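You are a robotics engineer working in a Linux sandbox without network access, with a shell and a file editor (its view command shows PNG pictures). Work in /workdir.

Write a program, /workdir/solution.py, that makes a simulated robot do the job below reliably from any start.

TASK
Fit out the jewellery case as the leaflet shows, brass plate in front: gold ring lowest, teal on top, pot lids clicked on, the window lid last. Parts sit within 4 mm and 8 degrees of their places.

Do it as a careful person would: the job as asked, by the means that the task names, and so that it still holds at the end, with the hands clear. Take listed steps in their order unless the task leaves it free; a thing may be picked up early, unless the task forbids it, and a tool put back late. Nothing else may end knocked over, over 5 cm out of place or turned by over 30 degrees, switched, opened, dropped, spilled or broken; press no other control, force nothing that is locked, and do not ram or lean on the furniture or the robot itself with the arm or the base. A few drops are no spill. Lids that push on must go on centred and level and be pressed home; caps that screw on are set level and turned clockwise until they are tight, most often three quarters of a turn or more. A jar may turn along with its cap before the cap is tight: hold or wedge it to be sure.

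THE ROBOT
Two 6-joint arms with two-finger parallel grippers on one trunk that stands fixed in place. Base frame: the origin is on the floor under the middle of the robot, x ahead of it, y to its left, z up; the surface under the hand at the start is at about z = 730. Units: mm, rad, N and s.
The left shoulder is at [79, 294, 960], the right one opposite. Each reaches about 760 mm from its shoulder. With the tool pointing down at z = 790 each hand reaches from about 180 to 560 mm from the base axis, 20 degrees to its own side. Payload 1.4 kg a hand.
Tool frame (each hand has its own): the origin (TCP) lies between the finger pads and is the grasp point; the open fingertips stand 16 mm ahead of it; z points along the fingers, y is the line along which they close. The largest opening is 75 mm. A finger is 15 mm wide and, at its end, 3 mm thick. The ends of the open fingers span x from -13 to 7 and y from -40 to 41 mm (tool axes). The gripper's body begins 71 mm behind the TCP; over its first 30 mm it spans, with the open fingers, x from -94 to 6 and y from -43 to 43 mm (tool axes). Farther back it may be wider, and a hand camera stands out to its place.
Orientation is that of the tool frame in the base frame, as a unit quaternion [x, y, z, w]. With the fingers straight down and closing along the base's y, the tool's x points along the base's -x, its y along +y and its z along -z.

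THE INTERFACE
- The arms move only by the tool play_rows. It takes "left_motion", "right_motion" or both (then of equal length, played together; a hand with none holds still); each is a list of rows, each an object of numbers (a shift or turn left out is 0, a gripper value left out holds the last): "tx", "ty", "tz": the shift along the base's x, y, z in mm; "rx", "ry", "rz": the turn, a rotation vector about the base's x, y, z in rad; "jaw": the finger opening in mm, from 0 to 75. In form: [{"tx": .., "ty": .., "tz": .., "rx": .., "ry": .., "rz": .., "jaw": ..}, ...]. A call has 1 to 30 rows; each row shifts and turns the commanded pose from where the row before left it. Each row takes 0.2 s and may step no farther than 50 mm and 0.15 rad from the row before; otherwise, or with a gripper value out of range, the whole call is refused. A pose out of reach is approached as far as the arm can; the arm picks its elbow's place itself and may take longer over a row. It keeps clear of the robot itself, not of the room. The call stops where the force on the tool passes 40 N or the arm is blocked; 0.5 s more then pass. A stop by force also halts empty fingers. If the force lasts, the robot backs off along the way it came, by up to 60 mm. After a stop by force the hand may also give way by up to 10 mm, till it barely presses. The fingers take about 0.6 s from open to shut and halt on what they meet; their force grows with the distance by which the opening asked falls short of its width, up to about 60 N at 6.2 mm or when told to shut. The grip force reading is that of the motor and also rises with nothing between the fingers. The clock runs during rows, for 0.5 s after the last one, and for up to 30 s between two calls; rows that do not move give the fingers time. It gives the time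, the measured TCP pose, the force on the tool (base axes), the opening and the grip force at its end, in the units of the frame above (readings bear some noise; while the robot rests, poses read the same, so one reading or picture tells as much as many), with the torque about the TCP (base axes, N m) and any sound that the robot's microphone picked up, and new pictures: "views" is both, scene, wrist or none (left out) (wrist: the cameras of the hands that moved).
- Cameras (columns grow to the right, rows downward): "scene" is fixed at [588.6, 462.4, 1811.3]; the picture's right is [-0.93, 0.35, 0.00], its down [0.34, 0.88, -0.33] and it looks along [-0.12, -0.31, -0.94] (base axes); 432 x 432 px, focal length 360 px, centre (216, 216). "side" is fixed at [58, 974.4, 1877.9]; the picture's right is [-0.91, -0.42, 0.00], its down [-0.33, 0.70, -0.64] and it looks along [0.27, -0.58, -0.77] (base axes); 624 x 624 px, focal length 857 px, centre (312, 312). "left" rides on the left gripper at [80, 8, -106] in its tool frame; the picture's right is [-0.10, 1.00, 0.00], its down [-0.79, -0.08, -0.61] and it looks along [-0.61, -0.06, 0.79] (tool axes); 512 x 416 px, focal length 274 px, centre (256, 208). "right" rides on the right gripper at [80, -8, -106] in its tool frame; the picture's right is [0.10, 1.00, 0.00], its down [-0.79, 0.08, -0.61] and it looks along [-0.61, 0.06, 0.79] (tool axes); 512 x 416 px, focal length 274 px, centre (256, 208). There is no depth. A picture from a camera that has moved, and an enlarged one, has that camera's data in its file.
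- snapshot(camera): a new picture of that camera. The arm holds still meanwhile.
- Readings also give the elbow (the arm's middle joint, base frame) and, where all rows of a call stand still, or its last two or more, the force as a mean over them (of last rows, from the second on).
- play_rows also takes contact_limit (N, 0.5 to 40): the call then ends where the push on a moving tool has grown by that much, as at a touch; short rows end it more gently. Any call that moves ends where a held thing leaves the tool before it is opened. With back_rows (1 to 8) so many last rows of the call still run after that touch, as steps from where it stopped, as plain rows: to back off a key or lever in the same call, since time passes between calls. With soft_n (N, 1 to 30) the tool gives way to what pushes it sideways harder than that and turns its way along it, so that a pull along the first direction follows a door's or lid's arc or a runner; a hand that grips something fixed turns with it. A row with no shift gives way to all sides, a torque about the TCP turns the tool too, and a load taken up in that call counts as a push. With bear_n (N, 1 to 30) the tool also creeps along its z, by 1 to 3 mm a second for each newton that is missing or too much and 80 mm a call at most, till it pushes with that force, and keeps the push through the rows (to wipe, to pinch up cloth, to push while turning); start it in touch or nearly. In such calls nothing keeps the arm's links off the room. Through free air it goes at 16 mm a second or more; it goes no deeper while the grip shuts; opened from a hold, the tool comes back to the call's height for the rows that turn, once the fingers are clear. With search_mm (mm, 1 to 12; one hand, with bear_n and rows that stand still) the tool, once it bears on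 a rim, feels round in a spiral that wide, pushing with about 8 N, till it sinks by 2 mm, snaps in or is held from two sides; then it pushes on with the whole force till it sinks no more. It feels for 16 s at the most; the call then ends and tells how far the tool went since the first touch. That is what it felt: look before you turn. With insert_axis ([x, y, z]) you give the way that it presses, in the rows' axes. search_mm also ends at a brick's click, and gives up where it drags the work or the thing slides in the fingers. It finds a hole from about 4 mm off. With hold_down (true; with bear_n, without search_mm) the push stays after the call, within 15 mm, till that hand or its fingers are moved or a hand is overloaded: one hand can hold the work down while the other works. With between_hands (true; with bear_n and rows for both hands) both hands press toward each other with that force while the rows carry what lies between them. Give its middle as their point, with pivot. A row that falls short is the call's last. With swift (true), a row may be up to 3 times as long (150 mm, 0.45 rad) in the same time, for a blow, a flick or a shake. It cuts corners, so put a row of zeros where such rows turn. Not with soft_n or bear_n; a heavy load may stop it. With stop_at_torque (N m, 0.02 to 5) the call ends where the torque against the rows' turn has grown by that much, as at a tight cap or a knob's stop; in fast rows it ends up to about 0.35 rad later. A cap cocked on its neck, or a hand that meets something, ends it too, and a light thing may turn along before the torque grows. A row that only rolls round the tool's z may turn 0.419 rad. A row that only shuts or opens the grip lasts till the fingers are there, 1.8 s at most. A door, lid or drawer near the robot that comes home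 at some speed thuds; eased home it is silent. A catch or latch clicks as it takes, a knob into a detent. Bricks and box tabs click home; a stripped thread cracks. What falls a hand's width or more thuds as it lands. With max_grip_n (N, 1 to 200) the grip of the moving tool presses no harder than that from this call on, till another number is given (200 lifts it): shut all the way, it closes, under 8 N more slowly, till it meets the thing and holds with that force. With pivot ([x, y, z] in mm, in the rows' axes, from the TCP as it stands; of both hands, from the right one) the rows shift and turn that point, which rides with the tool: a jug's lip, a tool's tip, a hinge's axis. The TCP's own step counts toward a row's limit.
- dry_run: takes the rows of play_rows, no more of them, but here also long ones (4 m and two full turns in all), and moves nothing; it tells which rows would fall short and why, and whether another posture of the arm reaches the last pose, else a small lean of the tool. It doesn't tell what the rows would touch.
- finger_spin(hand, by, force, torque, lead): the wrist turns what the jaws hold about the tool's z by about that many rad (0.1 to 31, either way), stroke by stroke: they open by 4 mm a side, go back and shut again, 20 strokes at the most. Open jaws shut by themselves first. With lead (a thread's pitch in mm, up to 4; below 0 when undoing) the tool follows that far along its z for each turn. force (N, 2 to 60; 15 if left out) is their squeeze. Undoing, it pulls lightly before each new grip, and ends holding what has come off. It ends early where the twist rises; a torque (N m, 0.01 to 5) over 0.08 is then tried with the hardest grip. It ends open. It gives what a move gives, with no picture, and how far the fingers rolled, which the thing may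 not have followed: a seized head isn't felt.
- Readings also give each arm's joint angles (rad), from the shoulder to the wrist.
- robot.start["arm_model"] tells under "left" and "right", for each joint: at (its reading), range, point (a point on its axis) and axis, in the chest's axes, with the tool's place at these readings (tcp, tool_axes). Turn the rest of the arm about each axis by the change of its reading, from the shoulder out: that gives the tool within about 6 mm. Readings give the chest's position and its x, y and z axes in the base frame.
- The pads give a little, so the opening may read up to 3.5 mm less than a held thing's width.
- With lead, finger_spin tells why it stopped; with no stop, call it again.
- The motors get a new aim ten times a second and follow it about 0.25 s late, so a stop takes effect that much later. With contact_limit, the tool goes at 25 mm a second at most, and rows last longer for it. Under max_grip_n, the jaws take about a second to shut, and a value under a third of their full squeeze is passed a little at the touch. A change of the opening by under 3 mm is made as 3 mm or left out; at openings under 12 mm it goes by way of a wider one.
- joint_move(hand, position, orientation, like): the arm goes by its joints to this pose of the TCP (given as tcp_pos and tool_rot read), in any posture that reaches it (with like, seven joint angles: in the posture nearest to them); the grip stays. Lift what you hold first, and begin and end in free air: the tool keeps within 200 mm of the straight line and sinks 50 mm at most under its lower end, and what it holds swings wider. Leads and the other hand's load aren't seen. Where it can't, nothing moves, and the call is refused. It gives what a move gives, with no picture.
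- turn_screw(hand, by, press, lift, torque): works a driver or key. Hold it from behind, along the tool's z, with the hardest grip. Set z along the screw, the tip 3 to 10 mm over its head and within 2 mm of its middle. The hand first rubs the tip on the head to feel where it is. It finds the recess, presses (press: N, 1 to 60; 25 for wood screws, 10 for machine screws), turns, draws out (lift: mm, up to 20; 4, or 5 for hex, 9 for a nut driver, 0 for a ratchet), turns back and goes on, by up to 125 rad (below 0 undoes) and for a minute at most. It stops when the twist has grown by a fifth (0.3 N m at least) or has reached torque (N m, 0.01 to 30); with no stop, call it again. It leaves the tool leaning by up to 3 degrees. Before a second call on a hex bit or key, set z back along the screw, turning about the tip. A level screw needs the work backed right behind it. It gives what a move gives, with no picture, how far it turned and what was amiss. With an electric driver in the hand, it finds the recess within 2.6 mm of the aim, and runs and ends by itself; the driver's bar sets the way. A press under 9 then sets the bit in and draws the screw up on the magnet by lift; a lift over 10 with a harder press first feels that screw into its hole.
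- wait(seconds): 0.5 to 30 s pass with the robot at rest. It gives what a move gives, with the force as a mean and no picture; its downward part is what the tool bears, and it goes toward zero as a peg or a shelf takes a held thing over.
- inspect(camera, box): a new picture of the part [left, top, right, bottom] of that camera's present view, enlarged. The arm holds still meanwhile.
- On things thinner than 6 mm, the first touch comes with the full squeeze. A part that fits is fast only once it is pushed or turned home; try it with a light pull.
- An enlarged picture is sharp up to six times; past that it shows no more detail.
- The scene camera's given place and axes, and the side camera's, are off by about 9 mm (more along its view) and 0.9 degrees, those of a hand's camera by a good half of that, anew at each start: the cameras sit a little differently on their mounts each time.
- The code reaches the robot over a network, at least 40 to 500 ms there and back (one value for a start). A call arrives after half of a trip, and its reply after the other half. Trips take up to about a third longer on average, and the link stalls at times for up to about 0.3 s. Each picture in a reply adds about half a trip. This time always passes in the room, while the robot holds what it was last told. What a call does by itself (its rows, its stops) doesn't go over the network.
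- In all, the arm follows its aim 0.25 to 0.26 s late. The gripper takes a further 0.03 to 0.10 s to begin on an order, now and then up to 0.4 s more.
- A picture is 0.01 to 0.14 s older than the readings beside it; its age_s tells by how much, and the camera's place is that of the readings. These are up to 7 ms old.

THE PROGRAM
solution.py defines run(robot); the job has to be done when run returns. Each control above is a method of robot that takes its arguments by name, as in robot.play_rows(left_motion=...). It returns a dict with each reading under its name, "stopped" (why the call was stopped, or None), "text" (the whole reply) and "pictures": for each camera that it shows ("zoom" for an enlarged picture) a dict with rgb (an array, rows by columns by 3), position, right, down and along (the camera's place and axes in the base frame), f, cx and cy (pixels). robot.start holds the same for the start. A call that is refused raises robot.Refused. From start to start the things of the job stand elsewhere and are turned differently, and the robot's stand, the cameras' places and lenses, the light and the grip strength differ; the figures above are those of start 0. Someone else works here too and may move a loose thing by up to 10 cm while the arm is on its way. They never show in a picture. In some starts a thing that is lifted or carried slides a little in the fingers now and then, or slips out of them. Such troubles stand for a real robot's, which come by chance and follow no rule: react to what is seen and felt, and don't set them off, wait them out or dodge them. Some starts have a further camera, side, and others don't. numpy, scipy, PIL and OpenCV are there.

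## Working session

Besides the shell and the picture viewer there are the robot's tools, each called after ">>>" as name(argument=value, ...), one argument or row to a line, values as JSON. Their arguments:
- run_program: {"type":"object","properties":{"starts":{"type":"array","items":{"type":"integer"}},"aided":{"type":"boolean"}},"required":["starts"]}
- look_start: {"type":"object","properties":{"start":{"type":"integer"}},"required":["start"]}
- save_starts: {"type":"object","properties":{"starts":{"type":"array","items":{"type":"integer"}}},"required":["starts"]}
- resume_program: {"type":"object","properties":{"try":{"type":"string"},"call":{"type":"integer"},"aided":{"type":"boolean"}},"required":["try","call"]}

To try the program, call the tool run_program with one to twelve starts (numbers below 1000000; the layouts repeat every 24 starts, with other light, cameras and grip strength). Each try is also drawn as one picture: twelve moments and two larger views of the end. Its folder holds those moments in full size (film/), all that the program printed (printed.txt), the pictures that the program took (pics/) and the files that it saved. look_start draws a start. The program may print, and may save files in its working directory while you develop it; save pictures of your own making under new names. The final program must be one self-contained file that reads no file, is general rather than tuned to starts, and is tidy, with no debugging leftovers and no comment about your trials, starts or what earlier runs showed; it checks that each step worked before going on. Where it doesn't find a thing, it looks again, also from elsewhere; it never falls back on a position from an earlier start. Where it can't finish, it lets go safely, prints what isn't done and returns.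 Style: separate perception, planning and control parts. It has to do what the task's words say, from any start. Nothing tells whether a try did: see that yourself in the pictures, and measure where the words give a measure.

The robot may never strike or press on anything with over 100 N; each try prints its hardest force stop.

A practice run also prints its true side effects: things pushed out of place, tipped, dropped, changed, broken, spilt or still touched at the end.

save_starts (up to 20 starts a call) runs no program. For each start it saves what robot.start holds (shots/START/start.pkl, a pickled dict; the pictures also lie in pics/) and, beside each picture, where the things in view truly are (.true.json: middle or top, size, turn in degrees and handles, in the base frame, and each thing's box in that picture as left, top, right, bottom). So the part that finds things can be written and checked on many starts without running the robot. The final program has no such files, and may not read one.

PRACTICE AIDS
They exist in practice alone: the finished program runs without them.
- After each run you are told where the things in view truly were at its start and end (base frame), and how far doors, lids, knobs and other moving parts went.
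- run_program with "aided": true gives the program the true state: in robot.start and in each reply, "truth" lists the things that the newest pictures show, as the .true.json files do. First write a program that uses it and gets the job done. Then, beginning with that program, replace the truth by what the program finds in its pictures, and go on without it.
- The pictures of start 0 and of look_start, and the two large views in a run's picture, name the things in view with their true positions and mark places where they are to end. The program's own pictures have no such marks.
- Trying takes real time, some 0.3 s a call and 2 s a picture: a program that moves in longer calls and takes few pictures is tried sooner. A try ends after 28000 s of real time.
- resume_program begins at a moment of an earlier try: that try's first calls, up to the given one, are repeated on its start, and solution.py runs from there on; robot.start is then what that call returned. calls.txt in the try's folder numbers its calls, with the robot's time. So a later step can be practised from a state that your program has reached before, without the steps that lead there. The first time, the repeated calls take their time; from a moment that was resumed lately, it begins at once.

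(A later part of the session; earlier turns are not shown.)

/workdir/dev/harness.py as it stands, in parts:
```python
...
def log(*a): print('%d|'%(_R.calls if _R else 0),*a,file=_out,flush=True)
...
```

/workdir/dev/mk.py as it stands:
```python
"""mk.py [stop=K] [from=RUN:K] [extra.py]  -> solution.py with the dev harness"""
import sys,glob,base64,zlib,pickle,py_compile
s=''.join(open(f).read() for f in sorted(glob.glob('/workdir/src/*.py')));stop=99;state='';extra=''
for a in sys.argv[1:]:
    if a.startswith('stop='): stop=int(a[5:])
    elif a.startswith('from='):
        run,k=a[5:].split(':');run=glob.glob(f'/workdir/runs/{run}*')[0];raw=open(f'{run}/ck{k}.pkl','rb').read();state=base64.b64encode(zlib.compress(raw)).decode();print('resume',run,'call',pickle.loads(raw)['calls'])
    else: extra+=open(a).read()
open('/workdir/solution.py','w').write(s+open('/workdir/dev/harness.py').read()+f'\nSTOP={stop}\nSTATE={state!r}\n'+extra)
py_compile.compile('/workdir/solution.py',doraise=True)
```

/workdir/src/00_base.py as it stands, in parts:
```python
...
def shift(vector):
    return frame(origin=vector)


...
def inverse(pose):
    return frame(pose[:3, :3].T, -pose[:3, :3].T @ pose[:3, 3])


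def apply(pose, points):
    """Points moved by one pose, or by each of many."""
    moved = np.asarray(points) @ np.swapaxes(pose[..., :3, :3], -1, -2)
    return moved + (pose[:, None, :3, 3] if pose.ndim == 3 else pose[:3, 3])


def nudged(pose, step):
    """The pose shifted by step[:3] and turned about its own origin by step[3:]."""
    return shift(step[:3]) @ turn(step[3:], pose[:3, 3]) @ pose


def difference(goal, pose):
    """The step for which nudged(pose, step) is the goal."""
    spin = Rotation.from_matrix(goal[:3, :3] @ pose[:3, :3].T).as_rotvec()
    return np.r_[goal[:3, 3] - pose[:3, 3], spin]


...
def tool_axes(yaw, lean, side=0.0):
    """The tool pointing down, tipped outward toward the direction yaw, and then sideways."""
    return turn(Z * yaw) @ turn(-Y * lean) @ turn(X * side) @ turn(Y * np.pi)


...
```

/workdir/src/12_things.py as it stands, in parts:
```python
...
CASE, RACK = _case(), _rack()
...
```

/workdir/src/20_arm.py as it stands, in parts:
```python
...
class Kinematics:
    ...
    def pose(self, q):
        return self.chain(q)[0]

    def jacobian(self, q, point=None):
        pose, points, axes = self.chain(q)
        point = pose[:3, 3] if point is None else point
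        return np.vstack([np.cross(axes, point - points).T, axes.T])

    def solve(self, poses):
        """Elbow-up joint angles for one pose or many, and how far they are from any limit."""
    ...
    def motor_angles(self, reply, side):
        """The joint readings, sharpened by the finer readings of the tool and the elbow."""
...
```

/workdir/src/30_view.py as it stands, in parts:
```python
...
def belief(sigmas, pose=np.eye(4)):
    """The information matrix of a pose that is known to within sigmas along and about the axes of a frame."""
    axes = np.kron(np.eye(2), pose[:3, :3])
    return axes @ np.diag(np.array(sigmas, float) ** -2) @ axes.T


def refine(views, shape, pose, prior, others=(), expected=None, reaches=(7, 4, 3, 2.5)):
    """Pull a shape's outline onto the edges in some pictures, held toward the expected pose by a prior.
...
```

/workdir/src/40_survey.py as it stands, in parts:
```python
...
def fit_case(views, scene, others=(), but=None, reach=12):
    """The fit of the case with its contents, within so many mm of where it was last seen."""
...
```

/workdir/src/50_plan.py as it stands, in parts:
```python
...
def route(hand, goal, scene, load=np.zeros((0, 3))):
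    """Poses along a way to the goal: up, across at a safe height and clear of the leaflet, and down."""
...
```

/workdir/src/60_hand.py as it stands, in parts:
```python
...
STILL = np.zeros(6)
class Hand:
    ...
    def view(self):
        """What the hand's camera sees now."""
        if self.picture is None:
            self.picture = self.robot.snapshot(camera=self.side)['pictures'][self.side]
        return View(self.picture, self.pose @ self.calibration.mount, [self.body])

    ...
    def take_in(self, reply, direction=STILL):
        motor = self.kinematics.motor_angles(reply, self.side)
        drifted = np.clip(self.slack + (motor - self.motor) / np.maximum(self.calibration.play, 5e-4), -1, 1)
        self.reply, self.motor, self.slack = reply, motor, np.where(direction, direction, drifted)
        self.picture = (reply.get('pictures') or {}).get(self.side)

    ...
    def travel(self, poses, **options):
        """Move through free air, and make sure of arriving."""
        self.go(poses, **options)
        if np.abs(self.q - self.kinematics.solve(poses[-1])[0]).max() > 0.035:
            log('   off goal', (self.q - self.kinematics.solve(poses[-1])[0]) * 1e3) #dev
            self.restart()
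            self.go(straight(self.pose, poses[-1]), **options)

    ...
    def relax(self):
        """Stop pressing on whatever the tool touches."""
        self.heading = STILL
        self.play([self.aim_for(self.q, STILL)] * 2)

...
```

```bash
cd /workdir; awk '$1!="plain" && $3==1' runs/012_start0/out.txt | sed -E 's/cmd ([0-9]+\.[0-9])[0-9]*/cmd \1/' | cut -c1-90; head -30 runs/007_start0/printed.txt | cut -c1-210
```

```text
j2 4 1 cmd 9.5 q [-0.8  0.1  0.3  0.7  1.8 -0.4] F [ 0.9  0.2  0.3]
j2 4 1 cmd 11.0 q [-1.4  0.1  0.3  0.6  2.0  0.1] F [-0.4  0.0  0.6]
j2 4 1 cmd 12.5 q [-0.6  0.1  0.3  0.6  1.8 -0.3] F [ 0.0  0.4  0.7]
j2 4 1 cmd 14.0 q [-0.5  0.1  0.3  0.6  1.7 -0.2] F [ 1.0 -0.7  0.2]
j2 4 1 cmd 15.5 q [ 2.1  0.7 -0.1  0.9  6.1 -0.4] F [ 1.3 -0.4  0.2]
j2 4 1 cmd 17.0 q [-0.5  0.3  0.4  0.7  5.4 -0.5] F [-0.6  0.2 -0.7]
j2 4 1 cmd 18.5 q [ 0.6  0.3  0.4  0.8  7.3 -0.1] F [ 1.1  0.0  0.1]
j2 4 1 cmd 20.0 q [-0.7  0.7  0.3  0.1  7.4 -0.7] F [-1.4  0.8 -0.1]
j2 4 1 cmd 21.5 q [-0.9  0.6  0.1  0.2  8.6  0.1] F [-2.2  0.7 -0.3]
j2 4 1 cmd 23.0 q [-0.3  0.8 -0.3  0.5 11.8  0.2] F [-1.9 -0.3  0.6]
j2 4 1 cmd 24.5 q [ 0.1  0.5 -0.2  0.5 13.7  0.3] F [-1.7  1.4 -0.7]
j2 4 1 cmd 26.0 q [-0.7  0.5 -0.4  0.9 13.2 -0.1] F [-0.5  0.3  0.0]
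j2 4 1 cmd 27.5 q [ 0.6  0.4 -0.3  0.7 15.3  0.4] F [ 0.7  0.4  0.1]
j2 4 1 cmd 29.0 q [ 2.0  0.7 -0.8  1.3 18.0 -0.1] F [ 0.6  0.2 -0.3]
j2 4 1 cmd 30.5 q [-1.0  0.5 -0.4  0.7 17.7 -0.5] F [-0.6  0.2  0.8]
j2 4 1 cmd 32.0 q [ 0.4  0.6 -0.7  1.2 19.5  0.1] F [-0.3 -0.3  0.5]
j2 4 1 cmd 33.5 q [ 1.8  1.0 -1.0  1.5 22.7 -0.5] F [ 1.2 -0.5 -1.0]
j2 4 1 cmd 35.0 q [-0.8  0.6 -0.9  1.2 22.9 -0.7] F [-0.4  0.5  0.0]
j2 3 1 cmd 9.4 q [ 0.1  0.0  0.3 -0.1 -2.3  0.2] F [ 0.0 -0.2 -0.1]
j2 3 1 cmd 10.9 q [ 1.4 -0.0  0.3  0.0 -2.5  0.9] F [-0.7  0.3 -0.1]
j2 3 1 cmd 12.4 q [ 1.2  0.4  0.4  0.1 -2.4  0.8] F [-6.3  1.8 -2.2]
j2 3 1 cmd 13.9 q [ 0.5  0.3 -0.1  2.1 -2.6  0.5] F [-2.7  0.4 -0.5]
j2 3 1 cmd 15.4 q [ 0.5  0.4 -0.0  1.9 -2.6  0.5] F [-4.0  0.7 -1.9]
j2 3 1 cmd 16.9 q [ 0.4  0.5  0.1  1.8 -2.5  0.4] F [-3.0  1.0 -1.1]
j2 3 1 cmd 18.4 q [ 1.1  0.5  0.2  1.9 -2.4  0.7] F [-2.8  0.7 -0.5]
j2 3 1 cmd 19.9 q [ 2.4  0.8 -0.8  2.7 -1.8  0.3] F [-1.9  0.7 -0.6]
j2 3 1 cmd 21.4 q [ 0.4  1.1 -1.1  3.7 -2.4  0.4] F [-1.9  0.4 -0.1]
j2 3 1 cmd 22.9 q [ 0.2  1.2 -1.2  6.2 -1.8  0.3] F [-1.7 -0.3 -1.4]
j2 3 1 cmd 24.4 q [ 0.2  0.9 -1.9  8.5 -1.7  0.3] F [-2.4  0.8 -0.6]
j2 3 1 cmd 25.9 q [-0.7  1.0 -1.9  9.6 -1.6  0.8] F [-3.9  0.9 -1.2]
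j2 3 1 cmd 27.4 q [-0.0  1.0 -2.0 11.0 -1.9  0.3] F [-2.0  0.2 -0.7]
j2 3 1 cmd 28.9 q [-1.4  0.9 -2.2 13.1 -1.9  0.5] F [-2.0 -0.5 -1.1]
j2 3 1 cmd 30.4 q [ 0.0  1.2 -1.9 15.4 -2.1  0.3] F [-3.5  0.6 -1.6]
j2 3 1 cmd 31.9 q [-1.3  1.8 -3.0 17.2 -2.1  0.6] F [-4.1  0.7 -1.2]
j2 3 1 cmd 33.4 q [-1.6  1.7 -3.2 17.3 -2.0  0.4] F [-1.8  0.7  0.5]
j2 3 1 cmd 34.9 q [-0.4  1.4 -2.9 21.3 -1.5  1.0] F [-2.3  1.1 -0.3]
z 4 1 cmd 9.5 q [  0.2   3.1 -19.8   2.1   1.0  -0.0] F [-8.7  2.1 -2.0]
z 4 1 cmd 11.0 q [ -0.2   3.7 -19.6   1.3   1.1  -0.2] F [-5.9  1.7 -1.0]
z 4 1 cmd 12.5 q [ -0.2   3.8 -19.7   1.4   1.1  -0.2] F [-6.0  1.2 -0.7]
z 4 1 cmd 14.0 q [  0.2   3.8 -19.8   0.8   1.9  -0.1] F [-6.4  1.4 -0.2]
z 4 1 cmd 15.5 q [  0.3   4.1 -20.5   1.4   3.0  -0.1] F [-4.9  0.8 -1.7]
z 4 1 cmd 17.0 q [  0.4   4.1 -20.7   1.5   3.8  -0.2] F [-3.3  0.6 -1.1]
z 4 1 cmd 18.5 q [  0.5   4.1 -20.8   1.4   5.0  -0.1] F [-3.2  0.7 -1.2]
z 4 1 cmd 20.0 q [ -0.4   4.0 -21.5   2.7   5.1  -0.5] F [-2.1 -0.5  0.0]
z 4 1 cmd 21.5 q [ -1.9   4.1 -20.7   1.6   6.2  -0.5] F [-3.9  1.6 -0.1]
z 4 1 cmd 23.0 q [ -0.0   4.3 -21.4   2.4   9.7   0.3] F [-3.2  0.6 -0.4]
z 4 1 cmd 24.5 q [ -0.7   4.3 -20.7   1.4  10.6  -0.1] F [-6.5  1.0 -0.5]
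z 4 1 cmd 26.0 q [ -0.9   4.7 -22.2   2.9  10.7  -0.2] F [-3.9  1.5 -0.2]
z 4 1 cmd 27.5 q [  0.6   5.0 -22.7   3.2  14.9   0.3] F [-2.2  1.1 -0.8]
z 4 1 cmd 29.0 q [ -0.4   5.3 -22.6   2.8  17.1  -0.3] F [-2.8  0.3  0.2]
z 4 1 cmd 30.5 q [ -0.5   6.5 -23.8   3.2  17.1  -0.3] F [-6.2  1.5 -1.0]
z 4 1 cmd 32.0 q [ -0.5   6.4 -23.9   3.3  17.1  -0.3] F [-6.9  1.3 -1.1]
z 4 1 cmd 33.5 q [ -0.8   6.6 -23.8   3.2  20.6   0.2] F [-6.2  1.5 -0.3]
z 4 1 cmd 35.0 q [ -0.9   6.7 -24.1   3.1  22.8   0.0] F [-6.2  0.0 -0.6]
z 3 1 cmd 9.4 q [ -0.5   5.8 -22.8   9.1  -1.9  -0.1] F [-9.0  2.2 -1.7]
z 3 1 cmd 10.9 q [ -0.4   5.5 -27.8  12.0  -1.6  -0.3] F [-5.6  1.4 -1.3]
z 3 1 cmd 12.4 q [ -0.3   5.6 -27.7  11.8  -1.7  -0.2] F [-4.5  1.0 -1.1]
z 3 1 cmd 13.9 q [ -0.8   8.0 -30.3  14.1  -1.5   0.4] F [-3.7  0.8 -1.3]
z 3 1 cmd 15.4 q [ -0.5   8.1 -30.1  14.1  -1.6   0.6] F [-4.5  1.1 -0.4]
z 3 1 cmd 16.9 q [  1.2   8.5 -30.7  17.5  -1.2   0.4] F [-4.8  2.5 -1.8]
z 3 1 cmd 18.4 q [ -0.7   8.4 -30.3  17.3  -1.9   0.7] F [-3.4  0.7 -0.4]
z 3 1 cmd 19.9 q [ -0.5   8.2 -30.3  21.6  -1.5   0.7] F [-5.2  1.6 -0.8]
z 3 1 cmd 21.4 q [ -0.4   8.3 -30.2  21.4  -1.5   0.8] F [-5.6  1.7 -1.5]
z 3 1 cmd 22.9 q [ -0.3   8.3 -30.9  23.9  -1.5  -0.0] F [-5.3  0.6 -0.9]
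z 3 1 cmd 24.4 q [  1.3   9.2 -31.8  25.5  -1.1   0.5] F [-6.3  1.5 -0.5]
z 3 1 cmd 25.9 q [  1.5   9.5 -32.1  25.8  -1.1   0.6] F [-4.2  1.0 -0.1]
z 3 1 cmd 27.4 q [ -1.0  10.0 -32.1  26.3  -2.4   0.6] F [-1.2  0.1 -0.4]
z 3 1 cmd 28.9 q [ -0.8  10.1 -32.4  29.9  -1.8  -0.2] F [-2.2  0.7 -0.4]
z 3 1 cmd 30.4 q [ -0.8  10.3 -32.3  30.3  -1.9  -0.2] F [-3.8  1.0 -0.5]
z 3 1 cmd 31.9 q [  1.1  10.5 -32.5  33.1  -1.6   0.7] F [-3.2  0.2 -0.3]
z 3 1 cmd 33.4 q [  0.7  10.7 -32.5  34.8  -1.5  -0.4] F [-4.6  1.6 -1.3]
z 3 1 cmd 34.9 q [  0.6  10.7 -32.3  34.3  -1.4   0.4] F [-5.7  1.5 -1.5]
zero t 1.0 err [0.1 0.2 0. ] [-0.  -0.1  0. ] dq mrad [-0.4 -1.7  1.8 -2.   0.6 -0.4] qr-qm [-0.   2.2 -2.4  1.4  0.6 -1.2] F [0.0, -0.2, 0.6] [0.01, 0.0, -0.03] None
time: 1.0
left_tcp_pos: [343.4, 197.3, 964.0]
left_tool_rot: [0.005, 1.0, -0.004, 0.009]
left_force: [0.0, -0.2, 0.6]
left_mean force: [0.26, -0.05, 0.09]
left_ft_torque: [0.01, 0.0, -0.03]
left_finger_gap: 74.9
left_gripper_force: 0.0
left_joint angles: [0.304, 0.257, 0.0, 1.595, 1.271, 1.569, 0.293]
left_elbow: [143.1, 273.7, 1215.1]
right_tcp_pos: [316.1, -109.4, 964.8]
right_tool_rot: [-0.009, 1.0, 0.0, 0.008]
right_force: [0.7, 0.5, 0.4]
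right_mean force: [-0.11, 0.32, 0.01]
right_ft_torque: [-0.01, 0.03, -0.01]
right_finger_gap: 74.9
right_gripper_force: 0.0
right_joint angles: [0.572, 0.309, 0.0, 1.525, 1.293, 1.58, 0.555]
right_elbow: [143.9, -246.0, 1210.9]
left joints allow a turn about the tool's z of: [2.443, -1.745]
chest position: [0.0, -0.1, 959.9]
chest axes: [[1.0, 0.0, 0.0], [0.0, 1.0, 0.0], [0.0, 0.0, 1.0]]
go t 3.1 err [-12.   -0.2   2.8] [0.2 1.3 0.2] dq mrad [  4.3 -26.9  35.1  14.2   1.1   8.3] qr-qm [-0.4  1.5 -1.5  1.2  1.1 -0.5] F [-7.3, 0.4, -1.3] [0.0, 0.1, 0.08] None
time: 3.1
left_tcp_pos: [408.0, 249.8, 882.8]
left_tool_rot: [-0.002, 1.0, 0.002, -0.011]
left_force: [-7.3, 0.4, -1.3]
left_ft_torque: [0.0, 0.1, 0.08]
left_finger_gap: 74.9
```

```bash
cd /workdir; cat > exp/e7.py <<'EOF'
def experiment(job):
    h=job.hands[0];R=_R
    h.travel(route(h,shift([430,200,860])@tool_axes(-0.2,0.1),job.scene));h.relax()
    K=h.STIFFNESS;cmd=[h.kinematics.pose(h.aim)];m0=h.motor.copy()
    def do(steps,tag):
        rows=[]
        for s in steps:
            s=np.array(s,float);rows.append(dict(zip(h.ROW_KEYS,s.tolist())));cmd[0]=nudged(cmd[0],s)
        r=R.play_rows(left_motion=rows+[{}]*6);m=h.kinematics.motor_angles(r,'left')
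        W=np.r_[r['left_mean force'],np.array(r['left_ft_torque'])*1e3];aim=h.kinematics.solve(cmd[0])[0]
        d=-h.kinematics.jacobian(m).T@W/K
        log(tag,'cmd-m',(aim-m)*1e3,'m',(m-m0)*1e3,'act-cmd',(d+m-aim)*1e3,'F',W[:3])
    E=np.eye(6)
    do([],'zero');do([],'zero')
    for k in range(10): do([E[4]*.001],'ry+')
    for k in range(20): do([-E[4]*.001],'ry-')
    do([E[4]*.01],'back')
    for k in range(8): do([E[0]*.25],'x+')
    for k in range(8): do([-E[0]*.25],'x-')
    for s in (E[0]*2,E[2]*2,E[4]*.008,E[5]*.012,E[1]*2):
        for sg in(1,-1,1): do([s*sg,-s*sg],'rock %s %d'%(np.flatnonzero(s)[0],sg))
EOF
python dev/mk.py from=017_start9:0 exp/e7.py
```

```text
resume /workdir/runs/017_start9 call 28
```

>>> resume_program(
  try="017_start9",
  call=28,
)

```text
start 9: the program ran to its end; ended at 266 s after 66 calls; force stops 0; side effects: none; picture: runs/019_start9/film.png
truly, at the start (base frame, mm): walnut jewellery case middle [394.0, 130.0, 764.0], turned -90.0 degrees; long divider middle [285.0, 410.0, 758.0], turned -90.0 degrees; short divider middle [245.0, 410.0, 758.0], turned -90.0 degrees; short divider middle [205.0, 410.0, 758.0], turned -90.0 degrees; pink ring roll middle [531.0, -310.0, 752.0], turned 55.0 degrees; pink ring roll middle [531.0, -243.0, 752.0], turned -81.0 degrees; pink ring roll middle [450.0, -160.0, 754.0], turned -85.0 degrees; blue watch pillow middle [440.0, -291.0, 754.0], turned 50.0 degrees; black ring post middle [209.0, 252.0, 758.0], turned 171.0 degrees; gold band ring middle [235.0, 90.0, 740.0], turned -90.0 degrees; silver band ring middle [235.0, 30.0, 740.0], turned -90.0 degrees; teal band ring middle [235.0, 150.0, 740.0], turned -90.0 degrees; white earring pot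 middle [363.0, -135.0, 752.0], turned 21.0 degrees; red earring pot middle [350.0, -230.0, 752.0], turned -90.0 degrees; green earring pot middle [350.0, -60.0, 752.0], turned -90.0 degrees; window lid middle [420.0, 410.0, 755.0], turned -90.0 degrees
truly, at the end (base frame, mm): walnut jewellery case middle [394.0, 130.0, 764.0], turned -90.0 degrees; long divider middle [285.0, 410.0, 758.0], turned -90.0 degrees; short divider middle [245.0, 410.0, 758.0], turned -90.0 degrees; short divider middle [205.0, 410.0, 758.0], turned -90.0 degrees; pink ring roll middle [531.0, -310.0, 752.0], turned 55.0 degrees; pink ring roll middle [531.0, -243.0, 752.0], turned -81.0 degrees; pink ring roll middle [450.0, -160.0, 754.0], turned -85.0 degrees; blue watch pillow middle [440.0, -291.0, 754.0], turned 50.0 degrees; black ring post middle [209.0, 252.0, 758.0], turned 171.0 degrees; gold band ring middle [235.0, 90.0, 740.0], turned -90.0 degrees; silver band ring middle [235.0, 30.0, 740.0], turned -90.0 degrees; teal band ring middle [235.0, 150.0, 740.0], turned -90.0 degrees; white earring pot middle [363.0, -135.0, 752.0], turned 21.0 degrees; red earring pot middle [350.0, -230.0, 752.0], turned -90.0 degrees; green earring pot middle [350.0, -60.0, 752.0], turned -90.0 degrees; window lid middle [420.0, 410.0, 755.0], turned -90.0 degrees
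```

```bash
cd /workdir; cat runs/019*/out.txt | cut -c1-175
```

```text
31| zero cmd-m [ 0.1 -1.4 -7.0  1.7  0.6 -0.7] m [-0.0 -0.0  0.1  0.1  0.0 -0.0] act-cmd [  0.0   3.3  14.5  45.5   3.1   1.2] F [ 1.9 -0.5 -0.1]
32| zero cmd-m [ 0.1 -1.4 -7.0  1.7  0.6 -0.7] m [-0.0 -0.0  0.1  0.1  0.0 -0.0] act-cmd [-0.6  2.6 14.0 47.2  0.3  3.2] F [ 1.8 -0.4 -0.3]
33| ry+ cmd-m [-1.0 -1.2 -7.9  3.3  0.9 -0.9] m [ 1.2  0.6 -0.3 -0.2  0.0  0.3] act-cmd [ 1.0  0.1  6.7 -8.6 -1.7  2.0] F [-0.1  0.0 -0.1]
34| ry+ cmd-m [-0.8 -0.2 -9.1  4.7  1.1 -0.8] m [ 1.0  0.5 -0.4 -0.1  0.1  0.3] act-cmd [  0.9  -2.8   6.1 -13.8   1.9  -0.6] F [-0.3  0.1 -0.5]
35| ry+ cmd-m [ -0.7   0.7 -10.3   6.2   1.4  -0.7] m [ 1.0  0.5 -0.5 -0.2  0.1  0.3] act-cmd [  0.6  -3.0   8.0 -13.4   1.0  -1.8] F [-0.2  0.1 -0.4]
36| ry+ cmd-m [ -0.6   1.7 -11.5   7.4   1.6  -0.6] m [ 1.0  0.4 -0.6 -0.1  0.1  0.3] act-cmd [  1.1  -3.6   9.5 -13.7  -1.2  -1.3] F [-0.2  0.0 -0.3]
37| ry+ cmd-m [ -1.5   2.5 -12.7   8.8   1.6  -0.8] m [ 2.0  0.6 -0.8 -0.1  0.4  0.5] act-cmd [  1.3  -2.7  11.7 -15.5  -2.4   1.7] F [-0.2  0.1  0.0]
38| ry+ cmd-m [ -0.7   3.3 -13.4   9.0   3.5  -0.4] m [ 1.4  0.6 -1.5  1.1 -1.3  0.2] act-cmd [  1.1  -9.7   0.9 -67.4  -4.4  -1.1] F [-2.6  0.7 -0.8]
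39| ry+ cmd-m [ -0.7   3.7 -13.6  10.1   3.8  -0.3] m [ 1.4  1.1 -2.6  1.4 -1.3  0.3] act-cmd [  0.7 -11.0   0.6 -70.2  -3.0   0.6] F [-2.6  0.7 -1.0]
40| ry+ cmd-m [ -0.7   4.9 -14.8  11.8   3.7  -0.3] m [ 1.6  0.8 -2.7  1.1 -0.9  0.3] act-cmd [  0.6 -10.8   2.8 -69.8  -0.6  -2.9] F [-2.5  0.8 -0.7]
41| ry+ cmd-m [ -2.3   6.2 -15.7  12.9   2.6  -0.2] m [ 3.3  0.4 -3.2  1.4  0.4  0.3] act-cmd [  1.9 -14.3   1.5 -75.9   0.2   1.0] F [-2.8  0.8 -1.1]
42| ry+ cmd-m [ -1.4   6.8 -15.9  13.8   3.2   0.1] m [ 2.6  0.7 -4.3  1.9  0.2  0.1] act-cmd [  1.2 -15.7  -1.0 -93.4   2.2   2.6] F [-3.5  0.9 -1.1]
43| ry- cmd-m [ -1.6   6.0 -14.2  12.5   2.9  -0.0] m [ 2.6  0.7 -4.6  1.8  0.2  0.2] act-cmd [  1.7 -13.5  -2.3 -95.1  -1.8  -1.2] F [-3.6  1.0 -0.8]
44| ry- cmd-m [ -1.6   5.1 -12.6  11.1   2.6  -0.1] m [ 2.5  0.6 -4.9  1.8  0.2  0.1] act-cmd [  2.5 -13.1  -3.5 -89.7  -1.3  -0.6] F [-3.5  0.8 -1.0]
45| ry- cmd-m [ -1.5   3.8 -10.3   9.3   2.2  -0.1] m [ 2.3  1.0 -5.9  2.2  0.3 -0.0] act-cmd [  0.5  -9.9  -4.4 -85.3   3.8  -2.1] F [-3.3  1.1 -0.6]
46| ry- cmd-m [-1.6  3.1 -8.8  8.2  2.0 -0.2] m [ 2.3  0.8 -6.1  1.9  0.2  0.0] act-cmd [  2.4 -10.0  -6.4 -84.8  -1.9  -0.4] F [-3.3  0.7 -0.8]
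47| ry- cmd-m [-1.5  2.2 -7.1  6.9  1.6 -0.1] m [ 2.0  0.8 -6.4  1.8  0.3 -0.1] act-cmd [  1.8  -3.5   5.2 -15.3  -4.3   1.5] F [-0.4  0.0 -0.2]
48| ry- cmd-m [-1.6  1.3 -5.7  5.6  1.4 -0.2] m [ 2.1  0.8 -6.5  1.7  0.3 -0.1] act-cmd [  1.4  -1.5   3.9 -14.8   1.9  -1.3] F [-0.5  0.2 -0.0]
49| ry- cmd-m [-1.7  0.5 -4.3  4.1  1.1 -0.3] m [ 2.1  0.7 -6.6  1.8  0.3 -0.1] act-cmd [  2.4  -1.1   2.8 -10.8  -0.4  -0.4] F [-0.4 -0.0 -0.1]
50| ry- cmd-m [-1.8 -0.4 -2.9  2.7  0.8 -0.4] m [ 2.1  0.7 -6.6  1.8  0.3 -0.1] act-cmd [  3.5  -2.6  -0.7 -17.3  -7.2  -0.4] F [-0.6 -0.2 -0.4]
51| ry- cmd-m [-2.0 -1.3 -1.6  1.3  0.6 -0.5] m [ 2.1  0.7 -6.6  1.8  0.3 -0.1] act-cmd [  2.8  -1.7  -1.8 -12.3  -2.8   0.0] F [-0.5 -0.0 -0.5]
52| ry- cmd-m [-2.1 -2.2 -0.2  0.1  0.3 -0.6] m [ 2.1  0.7 -6.7  1.7  0.3 -0.1] act-cmd [ 2.6  0.9 -1.8 -6.8 -1.3  3.1] F [-0.4 -0.1 -0.2]
53| ry- cmd-m [-2.2 -3.1  1.2 -1.3 -0.4 -1.3] m [ 2.1  0.7 -6.7  1.7  0.8  0.6] act-cmd [ 2.8  1.9 -3.2 -4.3 -0.3  0.7] F [-0.5  0.0 -0.3]
54| ry- cmd-m [-2.1 -3.9  2.6 -2.8 -0.8 -1.4] m [ 1.9  0.6 -6.8  1.8  0.8  0.5] act-cmd [  3.3   1.5  -7.6 -19.3  -1.9  -4.4] F [-1.1  0.2 -0.4]
55| ry- cmd-m [-2.3 -4.7  4.0 -3.8 -0.9 -1.4] m [ 1.9  0.5 -6.9  1.3  0.7  0.5] act-cmd [  2.3   2.6  -9.0 -22.3   4.1   0.8] F [-1.1  0.3 -0.2]
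56| ry- cmd-m [-2.4 -5.5  5.4 -5.3 -1.2 -1.5] m [ 1.9  0.4 -7.0  1.5  0.7  0.5] act-cmd [  1.9   3.3 -10.1 -18.7   3.7  -1.5] F [-0.9  0.4 -0.2]
57| ry- cmd-m [-4.1 -6.4  6.2 -5.4 -1.4 -1.5] m [ 3.6  0.4 -6.4  0.2  0.7  0.4] act-cmd [ 4.2 11.6  8.5 86.6 -2.0  8.4] F [ 3.5 -1.1  0.4]
58| ry- cmd-m [-3.2 -7.3  7.3 -6.8 -1.6 -1.3] m [ 2.6  0.5 -6.2  0.3  0.6  0.1] act-cmd [  2.4  12.2   5.9  80.7   4.6   2.7] F [ 3.1 -0.7  0.3]
59| ry- cmd-m [-3.2 -6.9  7.0 -7.5 -1.9 -1.4] m [ 2.5 -0.9 -4.5 -0.4  0.5  0.1] act-cmd [  4.4  11.6   6.1  80.0   0.0   3.4] F [ 3.0 -1.1  0.3]
60| ry- cmd-m [-1.5 -7.4  8.1 -9.1 -1.6 -1.6] m [ 0.6 -1.2 -4.3 -0.3  0.0  0.3] act-cmd [ 2.3 13.6  7.4 90.4 -1.3  4.6] F [ 3.5 -1.2  0.6]
61| ry- cmd-m [ -2.3  -7.7   8.0 -10.0  -2.3  -1.8] m [ 1.3 -1.9 -2.9 -0.8  0.5  0.4] act-cmd [   2.6   16.0   11.8  112.4    1.8    4.6] F [ 4.5 -1.3  0.8]
62| ry- cmd-m [ -2.4  -8.8   9.1 -11.7  -2.7  -1.9] m [ 1.3 -1.7 -2.7 -0.5  0.6  0.4] act-cmd [   3.7   16.9   11.5  122.8    5.4    2.0] F [ 4.7 -1.5  0.7]
63| back cmd-m [-1.9  0.1 -3.7  1.0 -0.3 -1.1] m [ 1.9 -1.6 -3.1  0.7  0.9  0.4] act-cmd [ 1.1 -1.3  2.9 -0.8  3.9 -1.8] F [ 0.0  0.2 -0.3]
64| x+ cmd-m [-1.7  1.0 -5.1  1.6 -0.3 -1.0] m [ 1.9 -1.6 -3.1  0.7  0.9  0.4] act-cmd [ 0.3 -1.8  4.8 -1.2  7.1 -1.6] F [ 0.1  0.3 -0.2]
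65| x+ cmd-m [-1.5  1.5 -5.7  1.5 -0.3 -0.8] m [ 1.9 -1.2 -4.0  1.3  0.9  0.4] act-cmd [ 0.9 -3.0  4.6  0.3  0.2  3.8] F [-0.1  0.1 -0.4]
66| x+ cmd-m [ 0.3  1.5 -6.4  1.9  0.3 -0.3] m [ 0.2 -0.3 -4.7  1.4  0.3  0.1] act-cmd [  0.9  -4.6   1.9 -19.7  -6.3  -3.0] F [-0.8  0.1 -0.5]
67| x+ cmd-m [-0.0  2.0 -7.2  2.3  0.6 -0.3] m [ 0.7  0.1 -5.3  1.5  0.1  0.3] act-cmd [ -1.2  -6.7  -3.3 -58.2   3.5  -1.6] F [-2.2  0.9 -0.4]
68| x+ cmd-m [ 0.3  2.9 -8.4  2.9  0.6 -0.1] m [ 0.6  0.1 -5.6  1.5  0.1  0.2] act-cmd [ -0.1  -8.3  -2.0 -53.4  -2.6   1.8] F [-2.1  0.5 -0.7]
69| x+ cmd-m [-0.9  3.6 -9.0  3.0 -0.2 -0.2] m [ 1.9  0.3 -6.4  1.9  0.9  0.5] act-cmd [  0.6 -10.6  -3.5 -61.4   1.6  -4.2] F [-2.5  0.8 -0.9]
70| x+ cmd-m [ -0.2   4.7 -10.2   3.8   0.4   0.0] m [ 1.3  0.1 -6.6  1.6  0.4  0.4] act-cmd [ -0.1  -9.5  -1.0 -63.6   5.1  -4.8] F [-2.4  0.8 -0.4]
71| x+ cmd-m [ -0.1   5.6 -11.5   4.3   0.4   0.2] m [ 1.4  0.1 -6.8  1.6  0.3  0.4] act-cmd [ -0.1 -10.7   0.6 -57.6  -2.3   0.2] F [-2.4  0.6 -0.6]
72| x- cmd-m [-0.9  4.7 -9.8  4.0 -0.0 -0.1] m [ 2.0  0.1 -7.0  1.4  0.7  0.5] act-cmd [  0.7 -11.5  -4.1 -71.6   1.5  -3.3] F [-2.9  0.9 -0.8]
73| x- cmd-m [-1.1  3.7 -7.8  3.2  0.0 -0.3] m [ 2.1  0.2 -7.6  1.7  0.7  0.5] act-cmd [  1.1 -10.0  -5.5 -71.5  -1.1  -1.7] F [-2.8  0.8 -0.6]
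74| x- cmd-m [-0.5  2.7 -6.1  2.6  0.4 -0.3] m [ 1.3  0.3 -7.9  1.8  0.3  0.4] act-cmd [ -0.1  -6.1   0.0 -33.1   4.4  -5.3] F [-1.1  0.5 -0.4]
75| x- cmd-m [-2.1  2.2 -5.0  1.7  0.2 -0.2] m [ 2.7 -0.1 -7.5  2.1  0.4  0.2] act-cmd [  3.3  -6.1  -2.9 -41.8  -2.7  -2.6] F [-1.7  0.3 -0.4]
76| x- cmd-m [-2.1  1.3 -3.4  1.3  0.2 -0.4] m [ 2.6 -0.1 -7.7  2.0  0.5  0.2] act-cmd [  2.4  -4.9  -4.1 -39.6  -2.5   1.3] F [-1.6  0.3 -0.4]
77| x- cmd-m [-1.8  0.5 -1.9  1.2  0.2 -1.0] m [ 2.1 -0.2 -7.7  1.7  0.5  0.6] act-cmd [  0.7  -1.5  -1.8 -22.5   2.2  -3.4] F [-0.9  0.6 -0.0]
78| x- cmd-m [-1.9 -0.3 -0.4  0.5  0.2 -1.1] m [ 2.1 -0.3 -7.8  1.8  0.5  0.6] act-cmd [  1.4  -1.0  -3.5 -21.3   3.2   1.3] F [-1.0  0.3 -0.1]
79| x- cmd-m [-0.3 -1.6  1.3  0.3  0.7 -0.8] m [ 0.3  0.1 -8.2  1.4 -0.1  0.2] act-cmd [ 0.0  0.9 -1.9 -1.4 -1.4  1.8] F [-0.0  0.0 -0.1]
80| rock 0 1 cmd-m [ 0.3 -1.6  1.3  0.3  0.6 -1.3] m [-0.2  0.1 -8.1  1.5  0.0  0.6] act-cmd [-2.4  2.5 -0.9 -0.4  3.6 -0.4] F [ 0.0  0.5  0.1]
81| rock 0 -1 cmd-m [-0.4 -1.6  1.3  0.3  0.7 -0.9] m [ 0.4  0.1 -8.1  1.5 -0.1  0.2] act-cmd [ 0.2  3.2  1.0 12.4 -0.4  1.0] F [ 0.3 -0.0  0.1]
82| rock 0 1 cmd-m [-1.2 -1.5  1.2  0.2  0.5 -1.1] m [ 1.2  0.1 -8.1  1.5  0.1  0.4] act-cmd [  0.7   4.3   4.4  29.8   2.6   2.1] F [ 1.1 -0.2  0.2]
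83| rock 2 1 cmd-m [-2.3 -0.7  1.0 -0.1  0.2 -1.4] m [ 2.3 -0.8 -7.8  1.8  0.4  0.7] act-cmd [ 2.8 -0.8 -2.1 -0.4 -2.9  3.0] F [-0.1 -0.1 -0.3]
84| rock 2 -1 cmd-m [-2.6 -0.6  1.0 -0.1  0.2 -0.9] m [ 2.7 -0.9 -7.8  1.9  0.4  0.2] act-cmd [ 1.6 -0.3 -0.2 11.3 -0.1  5.8] F [ 0.4 -0.0 -0.3]
85| rock 2 1 cmd-m [-2.2 -0.7  1.0 -0.0  0.1 -1.3] m [ 2.2 -0.8 -7.9  1.8  0.5  0.6] act-cmd [  2.8  -2.1  -5.9 -19.8  -3.4   1.8] F [-1.0  0.1 -0.5]
86| rock 4 1 cmd-m [-2.0 -0.7  1.1  0.0  0.1 -1.2] m [ 2.0 -0.8 -7.9  1.8  0.6  0.6] act-cmd [  1.9  -0.7  -5.2 -25.1  -2.6  -0.1] F [-1.0  0.3 -0.0]
87| rock 4 -1 cmd-m [-2.0 -0.7  1.1  0.0  0.1 -1.2] m [ 2.0 -0.8 -7.9  1.8  0.6  0.6] act-cmd [ 2.2  1.4 -0.3  1.3 -1.7  3.7] F [ 0.1 -0.1  0.1]
88| rock 4 1 cmd-m [-2.0 -0.7  1.1  0.0  0.1 -1.2] m [ 2.0 -0.8 -7.9  1.8  0.6  0.6] act-cmd [ 1.8  0.6 -1.7 -1.6 -3.7  5.7] F [-0.2  0.0 -0.1]
89| rock 5 1 cmd-m [ 0.2 -1.7  1.3  0.6  0.4 -0.6] m [-0.2  0.2 -8.2  1.2  0.2 -0.0] act-cmd [ 0.0  2.5  1.6 16.2 -0.2 -3.3] F [ 0.8 -0.1  0.0]
90| rock 5 -1 cmd-m [-0.1 -1.6  1.1  0.4  0.6 -0.8] m [ 0.1  0.2 -8.0  1.4  0.1  0.1] act-cmd [ 0.6  5.7  8.1 48.4 -1.2  4.0] F [ 2.0 -0.7  0.4]
91| rock 5 1 cmd-m [-2.1 -1.3  0.6  0.1  0.2 -1.3] m [ 2.1 -0.2 -7.5  1.7  0.4  0.6] act-cmd [ 2.3  4.6  5.4 27.1 -3.4  5.3] F [ 1.2 -0.4  0.5]
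92| rock 1 1 cmd-m [-0.7 -1.4  0.1  0.0  0.6 -1.0] m [ 0.7 -0.1 -6.9  1.7  0.0  0.3] act-cmd [ 0.2  4.2  4.9 23.7  2.6 -0.3] F [ 1.0 -0.1  0.3]
93| rock 1 -1 cmd-m [-1.8 -1.4  0.0  0.0 -0.0 -1.2] m [ 1.8 -0.1 -6.9  1.8  0.6  0.5] act-cmd [ 2.6  4.5  5.3 22.9 -3.9  3.4] F [ 1.0 -0.5  0.5]
94| rock 1 1 cmd-m [-0.2 -1.1 -0.2  0.1  0.6 -0.8] m [ 0.2 -0.4 -6.6  1.7  0.1  0.1] act-cmd [-1.3  3.4  5.8 31.4  2.7 -2.1] F [ 1.3  0.0  0.1]
94| END sim 266 real 91 cpu 0
```

```bash
cd /workdir; cat > exp/e8.py <<'EOF'
def experiment(job):
    h=job.hands[0];R=_R
    h.travel(route(h,shift([400,170,860])@tool_axes(-0.2,0.1),job.scene),jaw=75);h.relax()
    m0=h.motor.copy();ref=[]
    def do(steps,tag):
        rows=[dict(zip(h.ROW_KEYS,np.array(s,float).tolist())) for s in steps]
        r=R.play_rows(left_motion=rows+[{}]*4,views='wrist');h.take_in(r);h.slack=STILL
        v=h.view();pr=belief([8,8,6,.03,.03,.03])
        f=fit_case([v],job.scene) if not ref else refine([v],CASE,v.camera@ref[0],pr,reaches=(4,3,2.5,2.5))
        rel=inverse(v.camera)@f.pose
        if not ref: ref.extend([rel,f.pose,h.pose])
        true=ref[1]@inverse(rel)@inverse(h.calibration.mount)
        dq=np.linalg.solve(h.kinematics.jacobian(h.q),difference(true,ref[2]))
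        P=apply(inverse(ref[2]),apply(ref[1],[0,0,30]))
        log(tag,'m',(h.motor-m0)*1e3,'vis',dq*1e3,'|read',(apply(h.pose,P)-apply(ref[2],P)),'vis',apply(true,P)-apply(ref[2],P),r['left_joint angles'][0],r['left_elbow'][1],r['left_tcp_pos'][1],r['left_mean force'])
    E=np.eye(6)
    do([],'zero');do([],'zero');do([],'zero')
    for s in (E[0]*1,E[2]*2,E[5]*.012,E[1]*1):
        for sg in(1,-1,1,-1): do([s*sg,-s*sg],'rock %s %2d'%(np.flatnonzero(s)[0],sg))
    for k in range(10): do([E[1]*.6],'y+')
    for k in range(16): do([-E[1]*.6],'y-')
EOF
python dev/mk.py from=017_start9:0 exp/e8.py
```

```text
resume /workdir/runs/017_start9 call 28
```

>>> resume_program(
  try="017_start9",
  call=28,
)

```text
start 9: the program ran to its end; ended at 216 s after 47 calls; force stops 0; side effects: none; picture: runs/020_start9/film.png
truly, at the start (base frame, mm): walnut jewellery case middle [394.0, 130.0, 764.0], turned -90.0 degrees; long divider middle [285.0, 410.0, 758.0], turned -90.0 degrees; short divider middle [245.0, 410.0, 758.0], turned -90.0 degrees; short divider middle [205.0, 410.0, 758.0], turned -90.0 degrees; pink ring roll middle [531.0, -310.0, 752.0], turned 55.0 degrees; pink ring roll middle [531.0, -243.0, 752.0], turned -81.0 degrees; pink ring roll middle [450.0, -160.0, 754.0], turned -85.0 degrees; blue watch pillow middle [440.0, -291.0, 754.0], turned 50.0 degrees; black ring post middle [209.0, 252.0, 758.0], turned 171.0 degrees; gold band ring middle [235.0, 90.0, 740.0], turned -90.0 degrees; silver band ring middle [235.0, 30.0, 740.0], turned -90.0 degrees; teal band ring middle [235.0, 150.0, 740.0], turned -90.0 degrees; white earring pot middle [363.0, -135.0, 752.0], turned 21.0 degrees; red earring pot middle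 [350.0, -230.0, 752.0], turned -90.0 degrees; green earring pot middle [350.0, -60.0, 752.0], turned -90.0 degrees; window lid middle [420.0, 410.0, 755.0], turned -90.0 degrees
truly, at the end (base frame, mm): walnut jewellery case middle [394.0, 130.0, 764.0], turned -90.0 degrees; long divider middle [285.0, 410.0, 758.0], turned -90.0 degrees; short divider middle [245.0, 410.0, 758.0], turned -90.0 degrees; short divider middle [205.0, 410.0, 758.0], turned -90.0 degrees; pink ring roll middle [531.0, -310.0, 752.0], turned 55.0 degrees; pink ring roll middle [531.0, -243.0, 752.0], turned -81.0 degrees; pink ring roll middle [450.0, -160.0, 754.0], turned -85.0 degrees; blue watch pillow middle [440.0, -291.0, 754.0], turned 50.0 degrees; black ring post middle [209.0, 252.0, 758.0], turned 171.0 degrees; gold band ring middle [235.0, 90.0, 740.0], turned -90.0 degrees; silver band ring middle [235.0, 30.0, 740.0], turned -90.0 degrees; teal band ring middle [235.0, 150.0, 740.0], turned -90.0 degrees; white earring pot middle [363.0, -135.0, 752.0], turned 21.0 degrees; red earring pot middle [350.0, -230.0, 752.0], turned -90.0 degrees; green earring pot middle [350.0, -60.0, 752.0], turned -90.0 degrees; window lid middle [420.0, 410.0, 755.0], turned -90.0 degrees
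```

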